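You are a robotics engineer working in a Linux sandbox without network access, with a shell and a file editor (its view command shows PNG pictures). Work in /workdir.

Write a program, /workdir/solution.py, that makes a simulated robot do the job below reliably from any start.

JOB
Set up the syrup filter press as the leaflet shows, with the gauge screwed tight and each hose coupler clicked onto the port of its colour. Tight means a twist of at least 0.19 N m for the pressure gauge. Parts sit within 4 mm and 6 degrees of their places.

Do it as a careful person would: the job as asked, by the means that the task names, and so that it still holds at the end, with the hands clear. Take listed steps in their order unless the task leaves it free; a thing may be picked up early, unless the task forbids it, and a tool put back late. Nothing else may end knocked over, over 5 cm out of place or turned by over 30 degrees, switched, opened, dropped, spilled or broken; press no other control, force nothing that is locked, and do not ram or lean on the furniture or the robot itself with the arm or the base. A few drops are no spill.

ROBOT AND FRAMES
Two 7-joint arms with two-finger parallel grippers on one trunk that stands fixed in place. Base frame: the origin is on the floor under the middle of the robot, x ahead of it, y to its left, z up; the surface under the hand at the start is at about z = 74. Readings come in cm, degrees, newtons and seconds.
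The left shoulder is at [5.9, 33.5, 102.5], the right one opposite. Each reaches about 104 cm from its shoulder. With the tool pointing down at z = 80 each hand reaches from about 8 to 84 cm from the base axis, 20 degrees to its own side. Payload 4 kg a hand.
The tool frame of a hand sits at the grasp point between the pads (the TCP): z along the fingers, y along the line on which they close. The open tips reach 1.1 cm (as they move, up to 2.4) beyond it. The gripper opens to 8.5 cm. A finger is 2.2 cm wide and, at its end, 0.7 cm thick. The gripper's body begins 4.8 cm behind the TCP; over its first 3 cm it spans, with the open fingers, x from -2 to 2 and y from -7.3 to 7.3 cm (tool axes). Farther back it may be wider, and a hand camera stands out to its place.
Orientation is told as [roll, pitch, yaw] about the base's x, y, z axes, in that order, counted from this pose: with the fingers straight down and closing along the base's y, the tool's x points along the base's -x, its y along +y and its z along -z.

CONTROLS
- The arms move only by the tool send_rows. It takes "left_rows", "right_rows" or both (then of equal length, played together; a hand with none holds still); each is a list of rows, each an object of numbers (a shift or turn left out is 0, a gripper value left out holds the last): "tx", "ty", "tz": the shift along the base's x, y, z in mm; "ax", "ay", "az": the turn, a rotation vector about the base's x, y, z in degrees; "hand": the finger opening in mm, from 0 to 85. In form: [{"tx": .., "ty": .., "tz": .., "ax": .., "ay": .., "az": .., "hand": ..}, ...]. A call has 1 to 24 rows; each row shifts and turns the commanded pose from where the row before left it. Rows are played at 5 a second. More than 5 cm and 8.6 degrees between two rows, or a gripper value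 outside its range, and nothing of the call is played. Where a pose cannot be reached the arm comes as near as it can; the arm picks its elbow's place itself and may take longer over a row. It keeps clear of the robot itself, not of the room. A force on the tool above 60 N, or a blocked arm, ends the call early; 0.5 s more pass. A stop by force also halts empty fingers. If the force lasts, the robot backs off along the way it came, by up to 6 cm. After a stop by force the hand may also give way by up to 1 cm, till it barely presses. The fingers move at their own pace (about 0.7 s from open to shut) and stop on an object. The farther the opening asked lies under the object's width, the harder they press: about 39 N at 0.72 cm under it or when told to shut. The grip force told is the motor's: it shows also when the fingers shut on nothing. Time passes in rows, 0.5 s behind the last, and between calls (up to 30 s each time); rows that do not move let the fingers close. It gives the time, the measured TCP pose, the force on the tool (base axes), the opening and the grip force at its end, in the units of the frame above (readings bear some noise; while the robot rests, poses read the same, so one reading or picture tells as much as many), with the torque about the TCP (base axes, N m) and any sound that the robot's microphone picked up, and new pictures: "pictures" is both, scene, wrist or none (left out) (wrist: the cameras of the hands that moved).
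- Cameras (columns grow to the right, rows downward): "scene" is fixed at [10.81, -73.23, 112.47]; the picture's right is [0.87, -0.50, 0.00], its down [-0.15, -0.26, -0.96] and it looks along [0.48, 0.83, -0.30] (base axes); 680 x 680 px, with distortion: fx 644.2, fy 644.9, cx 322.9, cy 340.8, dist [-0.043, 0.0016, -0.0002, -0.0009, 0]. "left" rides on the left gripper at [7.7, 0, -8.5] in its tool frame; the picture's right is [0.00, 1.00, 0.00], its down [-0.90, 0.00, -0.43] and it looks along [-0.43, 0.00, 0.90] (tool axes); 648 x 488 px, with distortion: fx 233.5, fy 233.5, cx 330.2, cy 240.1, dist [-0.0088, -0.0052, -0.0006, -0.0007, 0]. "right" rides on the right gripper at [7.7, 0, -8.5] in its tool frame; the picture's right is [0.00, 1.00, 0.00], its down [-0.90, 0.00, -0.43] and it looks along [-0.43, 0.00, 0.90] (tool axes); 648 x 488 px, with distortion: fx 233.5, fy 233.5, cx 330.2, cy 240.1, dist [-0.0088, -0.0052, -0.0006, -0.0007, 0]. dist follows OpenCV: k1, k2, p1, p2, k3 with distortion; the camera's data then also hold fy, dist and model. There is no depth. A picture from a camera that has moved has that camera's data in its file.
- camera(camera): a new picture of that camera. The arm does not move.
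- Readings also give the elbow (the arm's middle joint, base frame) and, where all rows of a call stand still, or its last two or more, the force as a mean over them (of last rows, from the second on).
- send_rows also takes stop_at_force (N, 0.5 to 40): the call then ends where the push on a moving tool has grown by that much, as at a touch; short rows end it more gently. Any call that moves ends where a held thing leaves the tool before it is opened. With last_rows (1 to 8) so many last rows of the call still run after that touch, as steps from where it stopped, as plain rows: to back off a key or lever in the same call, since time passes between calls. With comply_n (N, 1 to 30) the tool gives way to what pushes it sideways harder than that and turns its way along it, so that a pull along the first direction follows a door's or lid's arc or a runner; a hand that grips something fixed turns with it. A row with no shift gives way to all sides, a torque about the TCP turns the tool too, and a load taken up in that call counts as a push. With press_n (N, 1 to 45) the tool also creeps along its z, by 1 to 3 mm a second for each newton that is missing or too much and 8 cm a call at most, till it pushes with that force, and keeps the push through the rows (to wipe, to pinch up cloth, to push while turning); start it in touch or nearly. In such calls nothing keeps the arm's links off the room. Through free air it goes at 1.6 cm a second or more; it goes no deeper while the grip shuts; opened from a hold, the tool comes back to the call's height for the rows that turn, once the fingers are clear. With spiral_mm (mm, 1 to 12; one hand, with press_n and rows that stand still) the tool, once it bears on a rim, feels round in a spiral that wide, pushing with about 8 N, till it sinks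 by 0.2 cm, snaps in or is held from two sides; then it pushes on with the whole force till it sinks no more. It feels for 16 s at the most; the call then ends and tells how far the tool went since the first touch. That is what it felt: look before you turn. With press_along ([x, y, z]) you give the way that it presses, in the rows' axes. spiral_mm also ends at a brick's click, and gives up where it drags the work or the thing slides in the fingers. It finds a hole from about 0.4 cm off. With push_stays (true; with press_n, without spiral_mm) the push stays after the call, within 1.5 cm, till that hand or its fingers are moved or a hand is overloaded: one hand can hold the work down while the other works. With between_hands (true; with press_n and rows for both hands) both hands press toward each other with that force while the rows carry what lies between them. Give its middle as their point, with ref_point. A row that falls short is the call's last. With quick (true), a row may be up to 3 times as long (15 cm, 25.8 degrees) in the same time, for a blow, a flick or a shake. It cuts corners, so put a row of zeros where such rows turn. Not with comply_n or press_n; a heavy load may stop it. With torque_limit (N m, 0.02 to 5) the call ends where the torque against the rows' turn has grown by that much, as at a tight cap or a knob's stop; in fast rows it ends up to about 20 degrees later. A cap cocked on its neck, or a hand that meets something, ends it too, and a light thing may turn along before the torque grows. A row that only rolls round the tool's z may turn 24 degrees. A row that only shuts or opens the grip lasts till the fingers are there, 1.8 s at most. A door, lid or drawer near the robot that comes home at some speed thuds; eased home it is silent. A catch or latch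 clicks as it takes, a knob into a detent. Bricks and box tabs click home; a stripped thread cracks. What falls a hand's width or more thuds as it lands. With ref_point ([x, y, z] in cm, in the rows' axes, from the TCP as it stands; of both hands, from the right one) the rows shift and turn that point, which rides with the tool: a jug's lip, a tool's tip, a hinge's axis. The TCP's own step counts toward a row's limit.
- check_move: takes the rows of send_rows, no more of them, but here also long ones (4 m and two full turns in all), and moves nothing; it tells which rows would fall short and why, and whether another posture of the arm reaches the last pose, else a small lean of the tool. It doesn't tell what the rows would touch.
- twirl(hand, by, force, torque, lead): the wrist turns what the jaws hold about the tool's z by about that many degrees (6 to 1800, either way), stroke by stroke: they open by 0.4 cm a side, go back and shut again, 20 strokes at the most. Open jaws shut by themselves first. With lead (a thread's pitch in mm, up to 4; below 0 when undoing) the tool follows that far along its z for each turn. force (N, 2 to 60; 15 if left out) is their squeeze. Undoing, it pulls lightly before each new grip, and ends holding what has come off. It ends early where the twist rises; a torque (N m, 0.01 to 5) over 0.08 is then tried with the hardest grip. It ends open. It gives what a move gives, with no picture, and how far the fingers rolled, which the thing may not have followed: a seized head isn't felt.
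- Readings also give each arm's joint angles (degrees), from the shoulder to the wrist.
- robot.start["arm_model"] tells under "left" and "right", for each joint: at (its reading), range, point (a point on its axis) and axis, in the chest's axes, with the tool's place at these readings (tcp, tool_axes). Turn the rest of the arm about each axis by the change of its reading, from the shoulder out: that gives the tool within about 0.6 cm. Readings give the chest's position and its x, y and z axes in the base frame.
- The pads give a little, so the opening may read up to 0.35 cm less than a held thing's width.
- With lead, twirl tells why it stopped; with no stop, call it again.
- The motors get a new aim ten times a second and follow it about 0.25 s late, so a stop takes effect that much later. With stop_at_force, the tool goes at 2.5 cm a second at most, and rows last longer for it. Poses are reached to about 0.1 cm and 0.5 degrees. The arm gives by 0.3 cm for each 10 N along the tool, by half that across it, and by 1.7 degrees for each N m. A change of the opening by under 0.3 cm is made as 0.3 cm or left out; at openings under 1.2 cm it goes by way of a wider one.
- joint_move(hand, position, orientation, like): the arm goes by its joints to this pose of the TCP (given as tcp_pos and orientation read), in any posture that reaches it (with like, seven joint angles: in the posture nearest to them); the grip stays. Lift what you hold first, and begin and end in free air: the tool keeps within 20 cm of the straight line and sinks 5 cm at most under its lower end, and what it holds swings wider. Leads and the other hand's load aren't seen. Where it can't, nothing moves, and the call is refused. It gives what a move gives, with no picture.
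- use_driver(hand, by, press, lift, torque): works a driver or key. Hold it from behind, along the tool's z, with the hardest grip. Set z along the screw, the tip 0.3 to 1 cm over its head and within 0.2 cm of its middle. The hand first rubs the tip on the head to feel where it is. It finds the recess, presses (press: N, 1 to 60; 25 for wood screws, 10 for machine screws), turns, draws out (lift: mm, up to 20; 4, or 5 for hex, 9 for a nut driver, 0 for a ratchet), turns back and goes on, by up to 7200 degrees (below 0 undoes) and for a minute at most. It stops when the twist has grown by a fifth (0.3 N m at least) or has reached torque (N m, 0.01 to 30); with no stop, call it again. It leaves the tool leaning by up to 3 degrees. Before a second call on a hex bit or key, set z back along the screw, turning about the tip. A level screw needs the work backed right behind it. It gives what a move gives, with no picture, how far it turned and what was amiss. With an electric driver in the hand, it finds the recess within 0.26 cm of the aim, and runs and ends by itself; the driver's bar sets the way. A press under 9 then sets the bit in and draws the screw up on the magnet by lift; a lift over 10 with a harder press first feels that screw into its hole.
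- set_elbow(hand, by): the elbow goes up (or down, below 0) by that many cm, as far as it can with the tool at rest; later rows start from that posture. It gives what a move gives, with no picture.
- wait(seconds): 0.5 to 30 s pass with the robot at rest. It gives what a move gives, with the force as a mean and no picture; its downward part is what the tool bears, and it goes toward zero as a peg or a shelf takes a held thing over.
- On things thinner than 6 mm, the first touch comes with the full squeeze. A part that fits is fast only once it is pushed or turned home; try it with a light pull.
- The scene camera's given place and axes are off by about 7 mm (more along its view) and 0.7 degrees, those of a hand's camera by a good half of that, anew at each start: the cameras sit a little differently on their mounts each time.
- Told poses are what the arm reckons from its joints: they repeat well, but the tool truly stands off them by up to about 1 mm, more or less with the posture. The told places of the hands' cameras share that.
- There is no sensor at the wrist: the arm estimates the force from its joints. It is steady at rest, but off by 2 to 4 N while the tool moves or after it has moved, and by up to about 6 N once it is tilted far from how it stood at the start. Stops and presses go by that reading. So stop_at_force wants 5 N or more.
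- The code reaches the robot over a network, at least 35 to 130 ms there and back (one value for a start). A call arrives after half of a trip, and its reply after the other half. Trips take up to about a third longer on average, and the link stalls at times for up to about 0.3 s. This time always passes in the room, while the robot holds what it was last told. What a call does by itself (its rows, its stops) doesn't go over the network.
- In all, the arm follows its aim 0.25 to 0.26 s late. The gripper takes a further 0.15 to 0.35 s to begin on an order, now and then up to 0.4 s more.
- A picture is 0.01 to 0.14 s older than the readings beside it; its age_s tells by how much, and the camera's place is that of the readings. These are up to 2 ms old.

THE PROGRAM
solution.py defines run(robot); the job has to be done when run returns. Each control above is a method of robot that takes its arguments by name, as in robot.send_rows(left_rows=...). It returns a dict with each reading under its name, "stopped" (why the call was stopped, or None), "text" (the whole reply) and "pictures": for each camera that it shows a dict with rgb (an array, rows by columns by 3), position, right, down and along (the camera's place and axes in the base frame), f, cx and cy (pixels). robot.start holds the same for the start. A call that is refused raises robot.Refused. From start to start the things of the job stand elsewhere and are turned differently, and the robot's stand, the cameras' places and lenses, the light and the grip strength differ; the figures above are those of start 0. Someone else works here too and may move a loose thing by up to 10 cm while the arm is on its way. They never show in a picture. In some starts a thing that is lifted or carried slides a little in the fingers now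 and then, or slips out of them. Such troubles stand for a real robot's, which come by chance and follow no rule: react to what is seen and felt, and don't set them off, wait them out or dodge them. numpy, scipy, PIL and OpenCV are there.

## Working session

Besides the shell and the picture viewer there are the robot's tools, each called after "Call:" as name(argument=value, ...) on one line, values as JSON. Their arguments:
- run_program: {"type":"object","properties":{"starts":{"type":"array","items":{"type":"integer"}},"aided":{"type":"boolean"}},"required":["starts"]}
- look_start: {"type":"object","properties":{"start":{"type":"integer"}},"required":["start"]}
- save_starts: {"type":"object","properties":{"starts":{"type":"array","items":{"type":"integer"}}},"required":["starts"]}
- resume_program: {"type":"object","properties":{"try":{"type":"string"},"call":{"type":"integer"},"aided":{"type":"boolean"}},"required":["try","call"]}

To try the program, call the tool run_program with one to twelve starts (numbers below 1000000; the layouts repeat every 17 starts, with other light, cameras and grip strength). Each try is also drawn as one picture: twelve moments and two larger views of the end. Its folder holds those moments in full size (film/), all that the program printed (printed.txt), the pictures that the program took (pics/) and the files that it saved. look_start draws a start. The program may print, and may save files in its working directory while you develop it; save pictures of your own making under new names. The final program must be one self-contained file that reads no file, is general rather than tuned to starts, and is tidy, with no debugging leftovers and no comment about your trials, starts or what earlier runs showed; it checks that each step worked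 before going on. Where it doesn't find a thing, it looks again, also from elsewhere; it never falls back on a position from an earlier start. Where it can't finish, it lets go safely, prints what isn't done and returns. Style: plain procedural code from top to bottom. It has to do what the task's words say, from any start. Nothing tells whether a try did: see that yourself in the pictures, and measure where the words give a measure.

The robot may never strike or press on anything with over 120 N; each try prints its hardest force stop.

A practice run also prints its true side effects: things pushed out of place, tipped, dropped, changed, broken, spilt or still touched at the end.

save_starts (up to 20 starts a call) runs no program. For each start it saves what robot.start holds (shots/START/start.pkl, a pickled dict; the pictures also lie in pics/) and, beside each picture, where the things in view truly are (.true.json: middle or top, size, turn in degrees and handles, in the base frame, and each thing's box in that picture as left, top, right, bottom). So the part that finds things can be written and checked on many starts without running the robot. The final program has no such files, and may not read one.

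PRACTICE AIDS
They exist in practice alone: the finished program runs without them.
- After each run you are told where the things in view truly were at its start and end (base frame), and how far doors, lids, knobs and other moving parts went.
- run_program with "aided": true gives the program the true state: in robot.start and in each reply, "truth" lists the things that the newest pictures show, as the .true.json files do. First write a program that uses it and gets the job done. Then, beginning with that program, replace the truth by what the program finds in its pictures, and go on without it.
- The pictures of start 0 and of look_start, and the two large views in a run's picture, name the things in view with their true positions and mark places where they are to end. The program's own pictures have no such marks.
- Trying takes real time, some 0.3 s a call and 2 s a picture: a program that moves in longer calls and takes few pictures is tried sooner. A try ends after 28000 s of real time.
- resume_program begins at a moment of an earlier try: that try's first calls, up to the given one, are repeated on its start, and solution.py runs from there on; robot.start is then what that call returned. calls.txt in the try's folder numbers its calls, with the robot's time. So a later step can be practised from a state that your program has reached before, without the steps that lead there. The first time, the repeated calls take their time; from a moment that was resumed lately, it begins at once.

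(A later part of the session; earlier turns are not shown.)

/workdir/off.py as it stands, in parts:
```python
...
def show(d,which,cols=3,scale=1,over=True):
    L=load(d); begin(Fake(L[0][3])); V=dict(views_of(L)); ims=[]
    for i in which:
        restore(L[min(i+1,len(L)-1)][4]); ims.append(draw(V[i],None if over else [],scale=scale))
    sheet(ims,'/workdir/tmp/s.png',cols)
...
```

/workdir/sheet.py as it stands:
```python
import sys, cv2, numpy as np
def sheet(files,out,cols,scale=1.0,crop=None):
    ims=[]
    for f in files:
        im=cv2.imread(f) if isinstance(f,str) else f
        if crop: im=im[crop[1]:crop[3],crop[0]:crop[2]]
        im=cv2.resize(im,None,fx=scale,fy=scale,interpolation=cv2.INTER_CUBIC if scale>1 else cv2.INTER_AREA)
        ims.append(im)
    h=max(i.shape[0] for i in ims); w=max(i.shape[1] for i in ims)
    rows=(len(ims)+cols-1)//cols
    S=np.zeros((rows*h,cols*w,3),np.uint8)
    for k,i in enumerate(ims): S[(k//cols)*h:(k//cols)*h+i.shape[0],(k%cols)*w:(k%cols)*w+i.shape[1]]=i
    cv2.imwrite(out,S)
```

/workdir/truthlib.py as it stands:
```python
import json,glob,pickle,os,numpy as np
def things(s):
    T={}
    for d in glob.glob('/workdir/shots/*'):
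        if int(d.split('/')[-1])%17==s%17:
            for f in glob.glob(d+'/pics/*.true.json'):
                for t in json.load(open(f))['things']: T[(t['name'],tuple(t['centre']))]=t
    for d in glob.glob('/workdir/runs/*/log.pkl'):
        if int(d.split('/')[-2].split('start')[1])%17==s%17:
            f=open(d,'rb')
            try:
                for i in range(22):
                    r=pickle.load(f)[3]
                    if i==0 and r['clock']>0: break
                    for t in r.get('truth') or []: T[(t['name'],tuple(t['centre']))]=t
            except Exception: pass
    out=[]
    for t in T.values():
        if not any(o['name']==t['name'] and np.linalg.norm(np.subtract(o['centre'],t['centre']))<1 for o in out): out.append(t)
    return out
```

View /workdir/tmp/s.png

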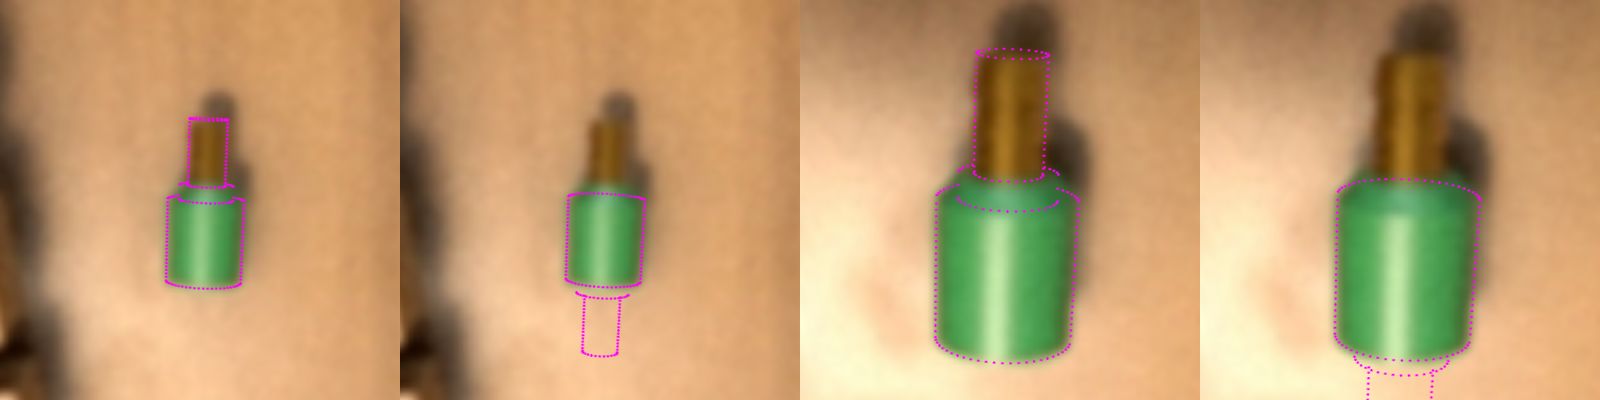

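```bash
cd /workdir && python - <<'E'
import glob,re,collections,numpy as np
D=collections.defaultdict(list)
for f in glob.glob('runs/0[12][0-9]_start*/printed.txt'):
    if int(f[5:8])<18: continue
    for l in open(f):
        m=re.match(r'(track|placed|stand|held) (.*?) \[.*edge ([\d.]+) col ([\d.]+)',l)
        if m: D[m[1],m[2]].append((float(m[3]),f[5:16]))
for k,v in sorted(D.items()):
    v.sort(); a=np.array([x[0] for x in v]); print(k,len(a),np.percentile(a,[5,25,50]).round(2),[(x[0],x[1][1:3]+x[1][9:]) for x in v if x[0]>0.1][:7])
E
./seg 025_start63 14 75 190 | grep -v set_e
```

```text
('held', 'end plate') 47 [0.51 0.56 0.6 ] [(0.47, '208/'), (0.49, '1842'), (0.5, '2010'), (0.52, '1833'), (0.52, '2566'), (0.53, '2459'), (0.53, '2564')]
('held', 'frame') 213 [0.59 0.62 0.65] [(0.42, '202/'), (0.49, '208/'), (0.54, '200/'), (0.55, '1840'), (0.56, '2010'), (0.57, '204/'), (0.58, '1832')]
('held', 'gauge') 89 [0.17 0.42 0.5 ] [(0.15, '1833'), (0.15, '1833'), (0.16, '1833'), (0.17, '1833'), (0.17, '1833'), (0.17, '1833'), (0.18, '1833')]
('held', 'green coupler') 73 [0.41 0.44 0.48] [(0.23, '1839'), (0.39, '2574'), (0.4, '2453'), (0.4, '2455'), (0.41, '2457'), (0.41, '2462'), (0.42, '1840')]
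('held', 'red coupler') 64 [0.36 0.42 0.46] [(0.24, '1833'), (0.31, '1933'), (0.36, '2567'), (0.38, '208/'), (0.39, '2566'), (0.39, '2568'), (0.4, '1836')]
('held', 'waffle') 191 [0.32 0.66 0.71] [(0.24, '2569'), (0.24, '2569'), (0.25, '2569'), (0.26, '2569'), (0.26, '2569'), (0.27, '2572'), (0.38, '2455')]
('held', 'wedge') 48 [0.57 0.63 0.67] [(0.55, '2460'), (0.56, '2569'), (0.57, '2566'), (0.58, '2572'), (0.59, '2572'), (0.6, '1841'), (0.61, '2457')]
('placed', 'end plate') 49 [0.49 0.62 0.66] [(0.44, '2563'), (0.47, '1833'), (0.49, '2451'), (0.49, '2458'), (0.53, '1933'), (0.54, '1841'), (0.56, '2456')]
('placed', 'frame') 219 [0.53 0.57 0.61] [(0.5, '2451'), (0.5, '2569'), (0.51, '2571'), (0.52, '1831'), (0.52, '1834'), (0.52, '2014'), (0.52, '205/')]
('placed', 'gauge') 10 [0.36 0.52 0.58] [(0.28, '1841'), (0.45, '1842'), (0.51, '1836'), (0.53, '1831'), (0.56, '1835'), (0.6, '1837'), (0.66, '1838')]
('placed', 'green coupler') 11 [0.48 0.53 0.56] [(0.46, '1840'), (0.5, '1837'), (0.53, '1833'), (0.53, '1839'), (0.55, '1838'), (0.56, '1836'), (0.56, '1841')]
('placed', 'red coupler') 11 [0.5  0.52 0.53] [(0.48, '1840'), (0.51, '1838'), (0.52, '1833'), (0.52, '1834'), (0.53, '1831'), (0.53, '1841'), (0.53, '1842')]
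('placed', 'waffle') 156 [0.51 0.6  0.65] [(0.29, '1838'), (0.34, '204/'), (0.36, '204/'), (0.41, '1838'), (0.44, '2572'), (0.46, '204/'), (0.47, '1838')]
('placed', 'wedge') 47 [0.64 0.69 0.72] [(0.53, '1842'), (0.63, '2572'), (0.64, '208/'), (0.65, '2459'), (0.66, '1835'), (0.66, '1943'), (0.66, '204/')]
('stand', 'stand') 1228 [0.38 0.63 0.7 ] [(0.14, '2571'), (0.16, '2565'), (0.17, '2565'), (0.18, '204/'), (0.18, '2458'), (0.21, '2457'), (0.21, '2567')]
('track', 'end plate') 53 [0.59 0.61 0.65] [(0.55, '2010'), (0.58, '1840'), (0.59, '1838'), (0.59, '1943'), (0.59, '1944'), (0.59, '206/'), (0.6, '1833')]
('track', 'frame') 259 [0.53 0.59 0.64] [(0.18, '202/'), (0.5, '2451'), (0.5, '2568'), (0.51, '1841'), (0.51, '1842'), (0.52, '1841'), (0.52, '1842')]
('track', 'gauge') 125 [0.05 0.59 0.66] [(0.15, '1841'), (0.15, '1842'), (0.22, '1841'), (0.44, '1842'), (0.49, '1842'), (0.5, '1943'), (0.51, '1841')]
('track', 'green coupler') 168 [0.24 0.45 0.5 ] [(0.13, '1835'), (0.19, '2568'), (0.2, '2568'), (0.22, '2568'), (0.22, '2568'), (0.24, '2568'), (0.24, '2568')]
('track', 'red coupler') 143 [0.38 0.45 0.51] [(0.11, '1831'), (0.27, '1833'), (0.35, '1945'), (0.37, '2010'), (0.37, '2565'), (0.38, '1833'), (0.38, '208/')]
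('track', 'waffle') 200 [0.65 0.75 0.77] [(0.54, '2455'), (0.55, '204/'), (0.55, '208/'), (0.55, '2572'), (0.56, '204/'), (0.6, '1838'), (0.61, '2569')]
('track', 'wedge') 47 [0.65 0.7  0.72] [(0.57, '1841'), (0.64, '2458'), (0.65, '1842'), (0.66, '2456'), (0.67, '2455'), (0.68, '1947'), (0.68, '2572')]
 #14 44.4 r [32.1, -43.56, 109.97] [0.0, 0.2, 60.3] F [1.8, 0.1, 1.3] w 8.53
 #16 48.8 l [63.29, 35.16, 100.38] [12.4, 2.2, -99.5] F [0.7, 1.9, -1.3] w 8.53
 #17 50.2 l [69.07, 33.45, 98.55] [15.1, 0.3, -90.1] F [-0.1, 1.9, -1.2] w 8.53
 #18 camera left
second stand [ 67.92 0.43 87.5 0. -0. -87.01] edge 0.69 col 1.0
second frame rack [ 71.28 35.57 76.5 -0. -0. -66.92] edge 0.68 col 1.0
second waffle rack [ 69.3 -30.38 76.5 0. 0. -66.39] edge 0.66 col 1.0
second leaflet [83.27 -0.42 84.54 -1.37 29.77 2.64] edge 0.66 col 1.0
second plinth [81.91 -0.21 76.29 0. -0. 3.95] edge 0.72 col 1.0
 mounts [ 0.06 0.26 -0.29 -0.39 0.19 -0.17] [ 0.08 -0.26 0.33 0.36 -0.24 0.15]
glimpse red coupler [ 80.86 -17.22 75.15 -89.72 7.14 85.45] edge 0.39 col 1.0
 mounts [ 0.06 0.26 -0.29 -0.39 0.19 -0.17] [ 0.08 -0.26 0.33 0.36 -0.24 0.15]
glimpse green coupler [ 55.07 -2.55 75.15 64.01 63.27 -45.33] edge 0.5 col 1.0
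 mounts [ 0.06 0.26 -0.29 -0.39 0.19 -0.17] [ 0.08 -0.26 0.33 0.36 -0.24 0.15]
glimpse gauge [56.01 19.49 75.54 0. 0. -1.5 ] edge 0.71 col 1.0
 mounts [ 0.06 0.26 -0.29 -0.39 0.19 -0.17] [ 0.08 -0.26 0.33 0.36 -0.24 0.15]
PLAN frame l2.0/30:0.9
 #20 58.7 l [69.05, 33.46, 98.59] [15.2, 0.3, -90.2] F [0.1, 2.1, -1.2] w 3.16
 #21 61.1 l [71.18, 27.5, 93.63] [10.7, 22.9, -134.6] F [-0.7, 1.5, -1.8] w 3.16
 #22 62.5 l [72.1, 25.01, 91.47] [-0.1, 29.7, -157.1] F [0.0, 3.0, -0.9] w 3.16
 #23 camera left
track frame [ 75.16 26.4 80.6 -0. -0. -66.83] edge 0.7 col 0.91
 #24 65.9 l {'saf': 10} [74.25, 26.08, 87.14] [0.1, 30.1, -156.9] F [-0.1, 2.7, 0.3] w 3.16
 #25 67.5 l [74.24, 26.08, 87.14] [0.0, 30.1, -156.9] F [-0.1, 2.7, 0.4] w 2.01
 #26 69.6 l [74.24, 26.14, 93.17] [0.0, 30.1, -156.9] F [-0.1, 1.8, -2.7] w 2.01
 #28 74.5 l [76.45, 15.32, 107.98] [0.3, 30.4, -166.8] F [-2.0, 4.0, -3.3] w 2.01
 #29 77.7 l [66.78, 4.53, 98.57] [0.3, 30.2, -176.7] F [0.3, 3.4, -0.8] w 2.01
 #30 camera left
held scores 45.9 53.0
held moved [-0.05 -0.11 -0.01] [ 0.13 -0.13 0.04]
held frame [ 67.73 4.59 92.02 -0.13 0.02 -86.75] edge 0.62 col 1.0
stand stand [ 67.89 0.42 87.5 0. -0. -86.97] edge 0.8 col 0.85
 #31 82.4 l {'saf': 8} [66.75, 4.38, 90.11] [0.3, 30.2, -177.1] F [-0.1, 1.0, -1.4] w 2.01
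 #32 85.2 l {'saf': 8} [66.69, 4.32, 88.53] [0.3, 30.2, -177.1] F [0.9, 3.6, 0.7] w 2.01
 #33 87.0 l {'saf': 8} [66.69, 4.95, 88.36] [0.2, 30.1, -177.1] F [0.6, 2.1, -0.4] w 2.01
 #34 88.7 l [66.69, 4.95, 88.36] [0.2, 30.1, -177.1] F [0.3, 2.1, -0.5] w 2.99
 #35 90.7 l [64.11, 4.9, 92.67] [0.2, 30.1, -177.1] F [1.2, 2.3, -0.8] w 2.99
 #36 camera left
stand stand [ 67.89 0.41 87.5 0. -0. -86.99] edge 0.79 col 1.0
placed frame [-4.6 0.03 10.08 -0.79 0.96 -0.38] edge 0.65 col 1.0
PLAN waffle r1.2/20:1.3
 #38 95.7 l [45.66, 27.66, 102.72] [9.9, 8.1, -126.2] F [-0.9, 1.3, -3.2] w 2.99
 #39 98.7 l [32.11, 44.31, 110.08] [0.0, 0.1, -90.0] F [0.7, -0.5, -1.8] w 2.99
 #41 101.1 r [32.13, -43.55, 109.97] [0.0, 0.3, 60.0] F [0.2, -0.5, -0.5] w 2.45
 #42 104.4 r [49.01, -33.54, 101.56] [-9.4, 4.1, 135.0] F [-0.7, -0.3, 3.4] w 2.45
 #43 107.2 r [64.3, -24.45, 93.97] [-0.1, 19.9, -156.5] F [-0.6, -1.3, 1.2] w 2.45
 #44 camera right
track waffle [ 66.25 -23.57 81.3 0. 0. -66.57] edge 0.78 col 1.0
 #45 110.3 r {'saf': 10} [65.76, -23.76, 89.32] [0.2, 20.2, -156.5] F [0.0, 0.5, 0.5] w 2.45
 #46 112.1 r [65.76, -23.76, 89.31] [0.2, 20.1, -156.5] F [0.0, 0.4, 0.4] w 1.19
 #47 114.2 r [65.78, -23.75, 95.28] [0.2, 20.1, -156.4] F [0.9, 0.0, -1.6] w 1.19
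 #49 118.2 r [71.09, -6.74, 102.97] [0.2, 20.2, -169.9] F [0.0, -0.1, 0.3] w 1.19
 #50 120.0 r [67.32, 2.79, 102.85] [0.3, 20.2, -177.0] F [0.7, 0.0, -0.3] w 1.19
 #51 camera right
held scores 51.0 52.1
held moved [-0.04 -0.06 -0.02] [ 0.14 -0.2 0.03]
held waffle [ 67.84 2.83 94.84 0.04 0.1 -87.08] edge 0.6 col 1.0
stand stand [ 67.96 0.48 87.5 0. -0. -86.77] edge 0.74 col 1.0
 #52 125.7 r {'saf': 8} [67.36, 2.76, 92.35] [0.3, 20.2, -177.0] F [-0.8, 0.9, 0.3] w 1.19
 #53 127.7 r {'saf': 8} [67.35, 2.77, 90.72] [0.3, 20.2, -177.0] F [-0.8, 0.2, 1.3] w 1.19
 #54 129.6 r {'saf': 8} [67.29, 3.51, 90.49] [0.3, 20.2, -177.0] F [-0.8, -0.3, 0.5] w 1.19
 #55 131.2 r [67.28, 3.51, 90.48] [0.3, 20.2, -177.0] F [-0.9, 0.2, 1.0] w 2.21
 #56 133.0 r [65.56, 3.52, 95.15] [0.3, 20.2, -177.0] F [0.9, 0.7, -0.6] w 2.21
 #57 camera right
stand stand [ 67.9 0.44 87.5 0. 0. -87.08] edge 0.73 col 1.0
placed waffle [-3.11 0.06 10.09 0.95 0.1 -0.14] edge 0.68 col 1.0
PLAN frame l2.0/20g:2.1
 #59 137.7 r [49.96, -18.31, 102.07] [-5.5, 9.5, 153.2] F [0.8, 0.6, 1.8] w 2.21
 #60 141.2 r [34.37, -40.17, 108.91] [-1.1, 0.7, 124.6] F [0.9, 1.1, -0.1] w 2.21
 #61 142.4 r [31.95, -43.51, 109.96] [0.1, 0.3, 119.8] F [0.0, 0.7, 1.3] w 2.21
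 #63 148.0 l [71.08, 30.02, 91.85] [0.1, 20.2, -156.9] F [-0.2, 2.9, -1.9] w 2.99
 #64 149.7 l [71.06, 30.03, 91.87] [0.1, 20.2, -156.8] F [-0.2, 2.9, -1.8] w 3.33
 #65 camera left
track frame [ 73.16 30.94 80.6 -0. -0. -67.09] edge 0.7 col 0.94
 #66 153.2 l {'saf': 10} [72.54, 30.71, 87.08] [-0.2, 20.0, -157.3] F [0.0, 2.4, -1.2] w 3.33
 #67 155.0 l [72.54, 30.7, 87.11] [-0.2, 20.0, -157.3] F [0.1, 2.5, -1.0] w 2.01
 #68 157.0 l [72.58, 30.66, 93.07] [-0.2, 20.0, -157.3] F [0.0, 2.3, -3.4] w 2.01
 #70 161.4 l [58.29, 16.52, 102.03] [-0.3, 19.7, -166.4] F [0.5, 0.7, -1.6] w 2.01
 #71 165.2 l [67.31, -0.27, 102.01] [-0.2, 20.0, -177.3] F [-0.7, 2.1, -3.2] w 2.01
 #72 camera left
held scores 61.7 64.9
held moved [ 0.1 -0.04 0.04] [0. 0.72 0.06]
held frame [ 68.01 -0.22 95.49 0.06 -0.72 -87.15] edge 0.72 col 1.0
stand stand [ 67.85 0.44 87.5 0. 0. -87.06] edge 0.74 col 1.0
 #73 171.4 l {'saf': 8} [67.26, -0.33, 90.1] [-0.3, 19.0, -177.4] F [-0.1, 2.5, -2.1] w 2.01
 #74 173.4 l {'saf': 8} [67.22, -0.3, 88.55] [-0.4, 19.0, -177.4] F [-0.7, 1.0, -1.5] w 2.01
 #75 174.8 l {'saf': 8} [67.27, -0.32, 88.39] [-0.3, 19.3, -177.3] F [0.7, 1.5, 1.2] w 2.01
```

```bash
cd /workdir && ./pr 025_start63 'red coupler' 150; echo; ./pr 025_start69 'waffle|MOVED' 150 | tail -32; echo; grep -n -B8 -A12 'MOVED' runs/025_start64/printed.txt | sed 's/ q \[[^]]*\]//; s/ T \[[^]]*\]//' | cut -c1-170
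```

```text
glimpse red coupler [ 80.86 -17.22  75.15 -89.72   7.14  85.45] edge 0.39 col 1.0
found red coupler [ 80.81 -17.27  75.15 -89.8    6.    86.17] edge 0.45 col 1.0
track red coupler [ 80.84 -17.29  75.15 -89.72   7.09  85.48] edge 0.4 col 1.0
found red coupler [ 80.71 -19.15  75.15  90.    -0.47 -90.3 ] edge 0.18 col 1.0
found red coupler [ 80.84 -17.28  75.15 -89.75   6.64  85.77] edge 0.35 col 1.0
track red coupler [ 80.8  -17.27  75.15 -89.73   6.95  85.57] edge 0.58 col 1.0
AGAIN red coupler
found red coupler [ 80.82 -17.26  75.15 -89.63   8.14  84.81] edge 0.38 col 1.0
track red coupler [ 80.76 -17.27  75.15 -89.74   6.81  85.66] edge 0.58 col 1.0
AGAIN red coupler
found red coupler [ 80.84 -17.26  75.15 -89.66   7.87  84.99] edge 0.34 col 1.0
track red coupler [ 80.81 -17.27  75.15 -89.72   7.09  85.48] edge 0.58 col 1.0
AGAIN red coupler
PLAN red coupler r4.6/87gs0.04:5.9
track red coupler [ 80.85 -17.26  75.15 -89.83   5.59  86.44] edge 0.39 col 1.0
held red coupler [ 56.84  30.79  81.22 -77.77 -45.18 104.97] edge 0.44 col 1.0
found red coupler [ 57.02  30.7   75.15 -78.64 -43.77 119.1 ] edge 0.62 col 1.0
track red coupler [ 57.04  30.72  75.15 -78.63 -43.79 119.12] edge 0.6 col 1.0
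AGAIN red coupler
PLAN red coupler l2.3/60:1.1
track red coupler [ 57.04  30.55  75.15 -78.18 -44.59 119.7 ] edge 0.51 col 1.0
held red coupler [62.15 10.46 90.84 -0.07  0.31 63.01] edge 0.5 col 0.51

first waffle rack [ 54.81 -25.9   76.5   -0.     0.   -86.2 ] edge 0.64 col 1.0
second waffle rack [ 54.79 -25.88  76.5   -0.    -0.   -86.2 ] edge 0.64 col 1.0
PLAN waffle r3.0/0:0.6
track waffle [ 54.24 -18.29  81.3   -0.    -0.   -86.14] edge 0.76 col 0.83
held waffle [ 47.6    6.54  95.06  -0.39   0.3  -79.63] edge 0.68 col 0.62
placed waffle [-3.27  0.03 10.14  0.46 -0.51 -0.46] edge 0.59 col 0.83
PLAN waffle r3.0/0:0.6
track waffle [ 54.56 -23.26  81.3   -0.    -0.   -86.13] edge 0.73 col 0.83
held waffle [ 48.15   3.36  96.45  -0.79   0.1  -79.22] edge 0.7 col 0.62
placed waffle [ 0.25  0.02 10.15  0.29 -0.62 -0.12] edge 0.61 col 0.83
PLAN waffle r3.0/0:0.6
track waffle [ 54.87 -28.24  81.3   -0.    -0.   -86.19] edge 0.75 col 0.83
held waffle [ 48.86   0.21  96.29  -0.23  -0.09 -79.66] edge 0.0 col 0.03
held waffle [ 48.87   0.12  96.34  -0.43   0.1  -79.65] edge 0.0 col 0.03
held waffle [ 48.86   0.22  96.32   0.6    0.16 -79.71] edge 0.0 col 0.03
held waffle [ 26.25 -20.4   96.51   0.16  -1.85  11.1 ] edge 0.0 col 0.44
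held waffle [ 54.92 -28.17  85.8   -0.35   0.07 -85.99] edge 0.26 col 0.44
held waffle [ 54.86 -28.23  85.44   0.3   -0.22 -86.3 ] edge 0.26 col 0.71
held waffle [ 54.83 -28.26  87.3   -0.23   0.17 -86.24] edge 0.24 col 0.71
held waffle [ 54.88 -28.27  87.4    0.24  -0.01 -86.17] edge 0.24 col 0.71
held waffle [ 54.87 -28.32  87.33  -0.33  -0.31 -86.08] edge 0.25 col 0.71
guess waffle [ 54.71 -25.12  79.87 -93.5   -6.69 -85.63] edge 0.71 col 1.0
located waffle [ 54.7  -25.06  79.76 -92.1   -7.01  95.12] edge 0.71 col 1.0
AGAIN waffle
PLAN waffle r3.0/-70:1.5
track waffle [ 54.64 -24.99  79.76 -92.15  -6.43  94.76] edge 0.61 col 0.7
held waffle [ 48.87   0.01  96.26  -0.88   0.1  100.29] edge 0.6 col 0.06
MOVED stand 0.06 0.81 [ 0.  -0.7  0. ] [0. 0. 0.]
placed waffle [  3.15  -0.1   10.1    0.02   0.67 179.82] edge 0.68 col 0.5

233-   #188 camera left
234-stand stand [48.51  7.45 87.5  -0.    0.   90.16] edge 0.69 col 0.71
235-placed frame [  4.99  -0.07  10.12  -0.08   0.27 179.91] edge 0.63 col 1.0
236-PLAN end plate l3.0/0:0.5
237-   #190 387.1 send_ l  [56.29, 42.25, 92.05] [0.2, 0.1, -114.9] F [-2.3, 2.0, 0.6] w 4.0
238-   #191 388.2 send_ l  [57.38, 46.49, 91.86] [0.1, 0.1, -118.5] F [-3.1, 1.3, 1.0] w 4.0
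239-   #192 389.4 send_ l  [57.31, 46.43, 91.84] [0.1, 0.1, -118.5] F [-2.8, 2.6, 1.2] w 4.32
240-   #193 camera left
241:MOVED stand 0.15 nan [ 1.5 10.   0. ] [-0.  0. -2.]
242-   #195 392.6 send_ l  [56.84, 45.24, 104.07] [-0.2, 0.0, -120.0] F [-2.1, 1.3, -0.1] w 4.32
243-   #196 394.3 send_ l  [56.84, 45.24, 104.04] [-0.2, -0.1, -120.0] F [-2.1, 1.3, -0.1] w 8.53
244-   #197 camera left
245-   #199 397.6 send_ l  [51.97, 51.71, 103.47] [7.6, -13.2, -60.7] F [-1.0, 3.1, 3.1] w 8.53
246-   #200 camera left
247-   #202 401.2 send_ l  [56.49, 26.53, 103.92] [0.0, 0.4, -90.0] F [-2.4, 3.0, 1.9] w 8.53
248-   #203 camera left
249-guess end plate [  57.14   45.84   81.39   -0.86    0.14 -118.7 ] edge 0.65 col 0.78
250-   #205 408.1 send_ l  [57.33, 44.67, 98.65] [-0.2, -0.1, -90.1] F [-4.5, 1.0, 2.0] w 8.53
251-   #206 camera left
252-   #208 411.3 send_ l  [58.15, 42.69, 98.37] [-10.2, -1.0, -154.4] F [-2.3, 2.4, 3.8] w 8.53
253-   #209 412.9 send_ l  [58.5, 41.81, 98.37] [-12.9, -7.4, -179.2] F [-4.3, 2.2, 1.3] w 8.53
```

```bash
cd /workdir && grep -n 'PLAN waffle' runs/025_start69/printed.txt; ./seg 025_start69 128 215 170 | grep -v 'set_e\|^stand\|held scores'
```

```text
55:PLAN waffle r3.0/0:0.6
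105:PLAN waffle r3.0/0:0.6
154:PLAN waffle r3.0/0:0.6
252:PLAN waffle r3.0/-70:1.5
 #128 271.4 r [48.96, -0.47, 101.86] [-0.1, -0.1, 100.3] F [-0.9, -0.9, 1.0] w 3.0
 #129 camera right
held moved [0.13 0.04 0.04] [-0.16 0.44 0.07]
held waffle [ 48.86 0.21 96.29 -0.23 -0.09 -79.66] edge 0.0 col 0.03
 #130 277.3 r {'saf': 8} [48.97, -0.47, 90.68] [-0.1, -0.1, 100.3] F [-2.1, -0.9, 1.9] w 3.0 stopped in row 22: force
 #131 281.9 r [48.96, -0.51, 101.9] [-0.1, -0.1, 100.3] F [0.6, -1.6, 0.2] w 3.0
 #133 283.7 r [49.03, -0.54, 101.9] [-0.1, 0.0, 100.3] F [-0.7, -0.4, 0.0] w 3.0
 #134 camera right
held moved [ 0. 0.08 -0.02] [-0.22 0.06 -0. ]
held waffle [ 48.87 0.12 96.34 -0.43 0.1 -79.65] edge 0.0 col 0.03
 #135 289.6 r {'saf': 8} [49.04, -0.51, 90.66] [-0.4, -0.5, 100.3] F [-2.0, -1.4, 2.1] w 3.0 stopped in row 22: force
 #136 294.1 r [49.02, -0.53, 101.84] [-0.4, -0.5, 100.3] F [-1.5, -0.9, -2.1] w 3.0
 #138 296.0 r [49.04, -0.53, 101.88] [-0.4, -0.5, 100.3] F [-1.5, -1.5, -1.7] w 3.0
 #139 camera right
held moved [-0.11 0.05 0.01] [-0.17 -0.53 0.06]
held waffle [ 48.86 0.22 96.32 0.6 0.16 -79.71] edge 0.0 col 0.03
 #140 301.8 r {'saf': 8} [49.04, -0.47, 90.67] [-0.4, 0.2, 100.8] F [-2.5, -0.5, 2.4] w 3.0 stopped in row 22: force
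 #141 306.4 r [49.04, -0.42, 101.91] [-0.5, 0.2, 100.8] F [-0.6, -0.3, -0.7] w 3.0
 #143 310.7 r [54.92, -28.83, 93.53] [-0.5, -0.5, 93.9] F [-3.2, 0.2, 12.2] w 3.0
 #145 315.0 r [41.79, -28.35, 92.48] [-0.7, 0.7, -176.4] F [-1.1, -0.8, -1.7] w 3.0
 #147 318.1 r [26.77, -20.24, 102.09] [-0.2, 0.3, -168.9] F [-0.9, 0.2, -0.2] w 3.0
 #148 camera right
held moved [ 0.35 -0.02 0.01] [ 0.04 1.67 -0.02]
held waffle [ 26.25 -20.4 96.51 0.16 -1.85 11.1 ] edge 0.0 col 0.44
 #150 322.5 r [54.98, -28.77, 93.02] [0.0, -1.5, 93.9] F [-2.6, 0.4, 6.5] w 3.0
 #151 camera right
held moved [ 0.19 -0.08 1.66] [ 0.3 0.3 -0.11]
held waffle [ 54.92 -28.17 85.8 -0.35 0.07 -85.99] edge 0.26 col 0.44
 #153 324.4 r [54.83, -28.88, 94.27] [-0.4, -1.7, 93.9] F [-1.4, -0.4, 0.6] w 3.0
 #154 camera right
held moved [-0.02 -0.03 1.61] [-0.06 -0.42 0.31]
held waffle [ 54.86 -28.23 85.44 0.3 -0.22 -86.3 ] edge 0.26 col 0.71
 #156 326.4 r [54.85, -28.85, 96.12] [0.0, -1.4, 93.9] F [-1.1, -1.1, -0.2] w 3.0
 #157 camera right
held moved [ 0.04 -0. -0.01] [-0.02 0.2 -0.05]
held waffle [ 54.83 -28.26 87.3 -0.23 0.17 -86.24] edge 0.24 col 0.71
 #158 330.3 r {'saf': 6} [54.96, -28.78, 93.02] [0.0, -1.4, 93.9] F [-2.0, -2.1, 2.9] w 3.0 stopped in row 16: force
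 #159 332.2 r [54.94, -28.83, 96.16] [-0.1, -1.5, 93.9] F [-1.8, -1.4, -0.2] w 3.0
 #161 334.1 r [54.9, -28.94, 96.2] [-0.3, -1.9, 93.9] F [-2.1, -1.3, -0.9] w 3.0
 #162 camera right
held moved [-0. 0.05 -0.01] [-0.1 0.05 -0.07]
held waffle [ 54.88 -28.27 87.4 0.24 -0.01 -86.17] edge 0.24 col 0.71
 #163 337.9 r {'saf': 6} [54.88, -28.86, 93.07] [-0.2, -1.9, 93.9] F [-2.3, -1.3, 2.3] w 3.0 stopped in row 15: force
 #164 339.8 r [54.81, -28.87, 96.19] [-0.4, -1.9, 93.9] F [-1.2, -1.0, 0.1] w 3.0
 #166 341.6 r [54.83, -28.91, 96.12] [-0.6, -1.5, 94.0] F [-1.8, -1.3, -0.2] w 3.0
 #167 camera right
held moved [ 0.04 0. -0.02] [-0.04 0.19 -0. ]
held waffle [ 54.87 -28.32 87.33 -0.33 -0.31 -86.08] edge 0.25 col 0.71
 #168 345.5 r {'saf': 6} [54.87, -28.84, 93.05] [-0.4, -1.4, 94.0] F [-1.8, -1.2, 1.4] w 3.0 stopped in row 16: force
 #169 347.5 r [54.89, -28.88, 96.13] [-0.5, -1.6, 94.0] F [-1.4, -1.4, 0.0] w 3.0
 #170 349.8 r {'saf': 6} [54.87, -28.82, 93.03] [-0.4, -1.7, 94.0] F [-1.7, 0.6, 1.9] w 3.0 stopped in row 9: force
 #171 351.2 r [54.82, -28.89, 93.04] [-0.4, -1.7, 94.0] F [-1.3, -0.5, 0.7] w 3.99
 #172 352.9 r [54.85, -29.0, 98.05] [-0.5, -1.7, 94.0] F [-1.6, -2.6, 0.4] w 3.99
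 #174 354.8 r [54.95, -27.59, 104.06] [-0.1, -0.2, 89.8] F [-2.0, -0.8, 2.3] w 3.99
 #175 356.5 r [54.95, -27.59, 104.04] [-0.1, -0.2, 89.8] F [-2.0, -0.7, 2.2] w 8.51
 #176 camera right
 #178 359.2 r [56.47, -42.84, 103.38] [7.7, -13.1, 59.2] F [0.2, -1.1, 2.7] w 8.51
 #179 camera right
 #181 362.6 r [55.59, -21.27, 103.78] [-2.2, -2.4, 130.7] F [-1.7, -0.8, 0.8] w 8.51
 #182 364.0 r [55.33, -15.34, 103.92] [0.3, 0.1, 150.0] F [-1.2, -2.6, 1.2] w 8.51
 #183 camera right
guess waffle [ 54.71 -25.12 79.87 -93.5 -6.69 -85.63] edge 0.71 col 1.0
 #185 370.6 r [53.71, -25.23, 97.89] [-0.3, 0.0, 149.9] F [0.6, -0.7, 1.3] w 8.51
 #186 camera right
 #188 373.8 r [52.43, -23.53, 97.58] [10.5, -0.7, -145.6] F [-1.6, -0.2, 1.8] w 8.51
 #189 375.3 r [51.97, -22.85, 97.5] [13.0, -7.7, -120.7] F [-2.2, -0.8, 2.6] w 8.51
 #190 camera right
located waffle [ 54.7 -25.06 79.76 -92.1 -7.01 95.12] edge 0.71 col 1.0
AGAIN waffle
PLAN waffle r3.0/-70:1.5
 #192 382.4 r [51.96, -22.84, 97.49] [13.0, -7.7, -120.8] F [-2.1, -0.7, 2.4] w 4.22
 #193 385.5 r [53.07, -20.44, 91.91] [16.6, 7.8, 168.4] F [-4.1, 0.5, 1.2] w 4.22
 #194 388.4 r [54.18, -18.0, 86.23] [0.7, 22.5, 94.5] F [-1.6, 0.0, 1.5] w 4.22
 #195 camera right
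track waffle [ 54.64 -24.99 79.76 -92.15 -6.43 94.76] edge 0.61 col 0.7
 #196 391.6 r {'saf': 10} [54.36, -19.89, 81.77] [0.8, 22.5, 94.1] F [-2.2, 0.2, 1.8] w 4.22
 #197 393.1 r [54.36, -19.88, 81.8] [0.7, 22.5, 94.0] F [-2.3, 0.1, 1.7] w 3.0
 #198 395.1 r [54.35, -19.91, 87.82] [0.7, 22.4, 94.1] F [-2.1, -1.3, -0.1] w 3.0
 #200 396.8 r [54.58, -16.08, 90.75] [2.2, 2.6, 95.2] F [-2.3, -1.1, 0.1] w 3.0
 #201 398.3 r [54.85, -10.91, 94.59] [3.4, -23.6, 96.3] F [-0.4, -3.0, 0.4] w 3.0
 #202 399.9 r [55.17, -5.83, 98.4] [2.6, -49.9, 97.8] F [-0.3, -4.6, 0.7] w 3.0
 #203 401.8 r [49.27, -2.0, 101.31] [0.8, -69.7, 99.8] F [0.4, -5.2, -0.4] w 3.0
 #205 camera right
held moved [ 0.11 0.01 -0.25] [0.28 0.68 0.33]
held waffle [ 48.87 0.01 96.26 -0.88 0.1 100.29] edge 0.6 col 0.06
MOVED stand 0.06 0.81 [ 0. -0.7 0. ] [0. 0. 0.]
 #206 409.3 r {'saf': 8} [49.23, -2.53, 89.25] [0.6, -70.6, 100.0] F [0.2, -3.9, -1.3] w 3.0
 #207 411.3 r {'saf': 8} [49.3, -2.54, 87.67] [0.6, -70.5, 100.1] F [0.6, -5.1, 1.3] w 3.0
 #208 413.0 r {'saf': 8} [49.14, -1.89, 87.56] [-0.3, -70.6, 100.9] F [0.2, -6.0, 3.7] w 3.0
 #209 414.6 r [49.13, -1.87, 87.38] [-0.2, -70.6, 100.9] F [0.5, -5.1, 0.7] w 3.99
 #210 416.3 r [49.97, -6.46, 89.08] [-0.3, -70.6, 101.0] F [-1.3, -3.7, 1.7] w 3.99
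 #211 camera right
placed waffle [ 3.15 -0.1 10.1 0.02 0.67 179.82] edge 0.68 col 0.5
PLAN frame l3.0/0:0.5
 #213 419.4 r [41.9, -21.82, 98.4] [-17.1, -35.5, 128.4] F [-0.6, -2.7, 1.1] w 3.99
 #214 422.4 r [32.03, -40.56, 110.0] [-0.1, -0.2, 149.7] F [-1.2, 0.5, 1.4] w 3.99
 #215 423.4 l [29.93, 48.21, 113.04] [0.0, 0.1, -179.6] F [0.2, 0.1, 0.1] w 3.99
```

```bash
cd /workdir && grep -E '#12[0-9] ' runs/025_start69/printed.txt | cut -c1-220; ./py - <<'E'
from off import *
show('runs/025_start69',[122,129,148,157],cols=2,scale=1)
E
```

```text
   #120 257.7 send_ r  [55.0, -29.1, 91.87] [0.2, 0.2, 93.5] F [-3.4, -1.8, 1.1] T [0.24, -0.5, 0.02] w 3.99 q [24, 34, 32, 89, -19, 63, -75]
   #121 258.9 set_e r {'by': 30} [55.0, -29.09, 91.9] [0.1, 0.2, 93.5] F [-1.5, -1.4, 1.0] T [0.17, -0.22, -0.01] w 3.99 q [18, 32, 22, 89, -13, 62, -80] right hand out of reach, approached as far as the arm can: row 1
   #122 260.6 send_ r  [55.0, -29.09, 91.9] [0.1, 0.2, 94.0] F [-1.5, -1.1, 1.8] T [0.17, -0.24, 0.01] w 4.32 q [18, 32, 22, 89, -13, 62, -79]
   #123 camera right
   #124 263.6 send_ r {'stop_at_force': 10} [54.89, -28.98, 86.86] [0.2, 0.2, 93.6] F [-2.2, -0.6, 1.6] T [-0.01, -0.3, -0.12] w 4.32 q [18, 36, 21, 93, -15, 54, -78]
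   #125 265.2 send_ r  [54.89, -28.98, 86.84] [0.1, 0.1, 93.7] F [-2.0, -1.0, 2.1] T [0.07, -0.34, -0.14] w 3.0 q [18, 36, 21, 93, -15, 54, -78]
   #126 267.1 send_ r  [54.95, -28.98, 92.9] [0.0, 0.1, 93.6] F [-0.9, -0.4, -0.3] T [0.07, -0.23, -0.04] w 3.0 q [19, 31, 22, 88, -13, 63, -80]
   #128 271.4 send_ r  [48.96, -0.47, 101.86] [-0.1, -0.1, 100.3] F [-0.9, -0.9, 1.0] T [0.13, -0.19, 0.02] w 3.0 q [47, 33, 18, 67, -10, 81, -110]
   #129 camera rightTraceback (most recent call last):
  File "<stdin>", line 2, in <module>
  File "/workdir/off.py", line 66, in show
    restore(L[min(i+1,len(L)-1)][4]); ims.append(draw(V[i],None if over else [],scale=scale))
                                                      ~^^^
KeyError: 122
```

View /workdir/tmp/s.png

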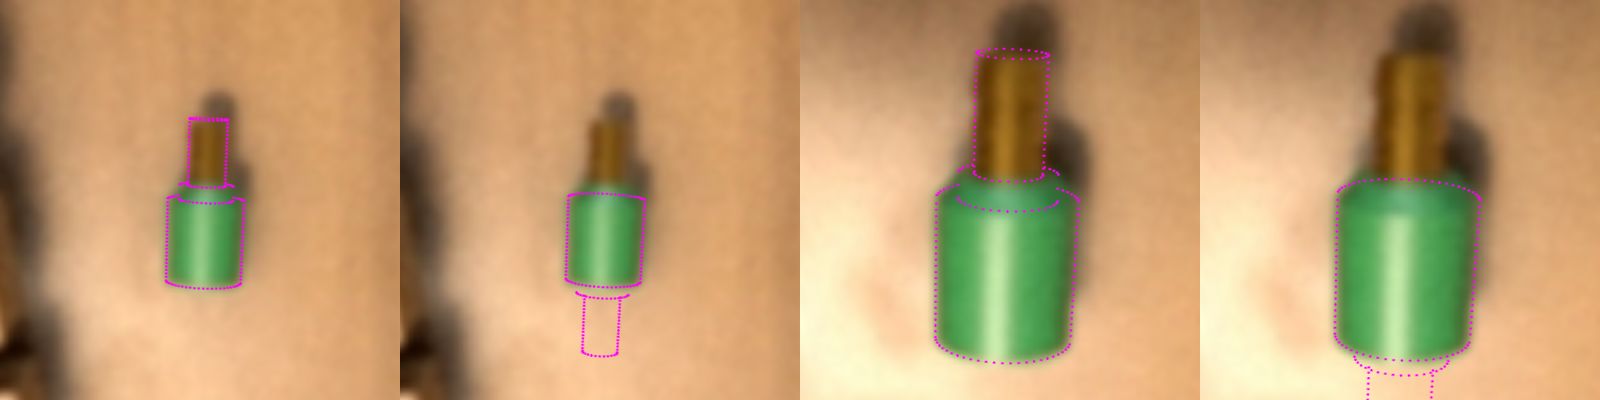

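```bash
cd /workdir && ./py - <<'E'
from off import *
show('runs/025_start69',[123,129,148,157],cols=2,scale=1)
E
```

```text
(no output)
```

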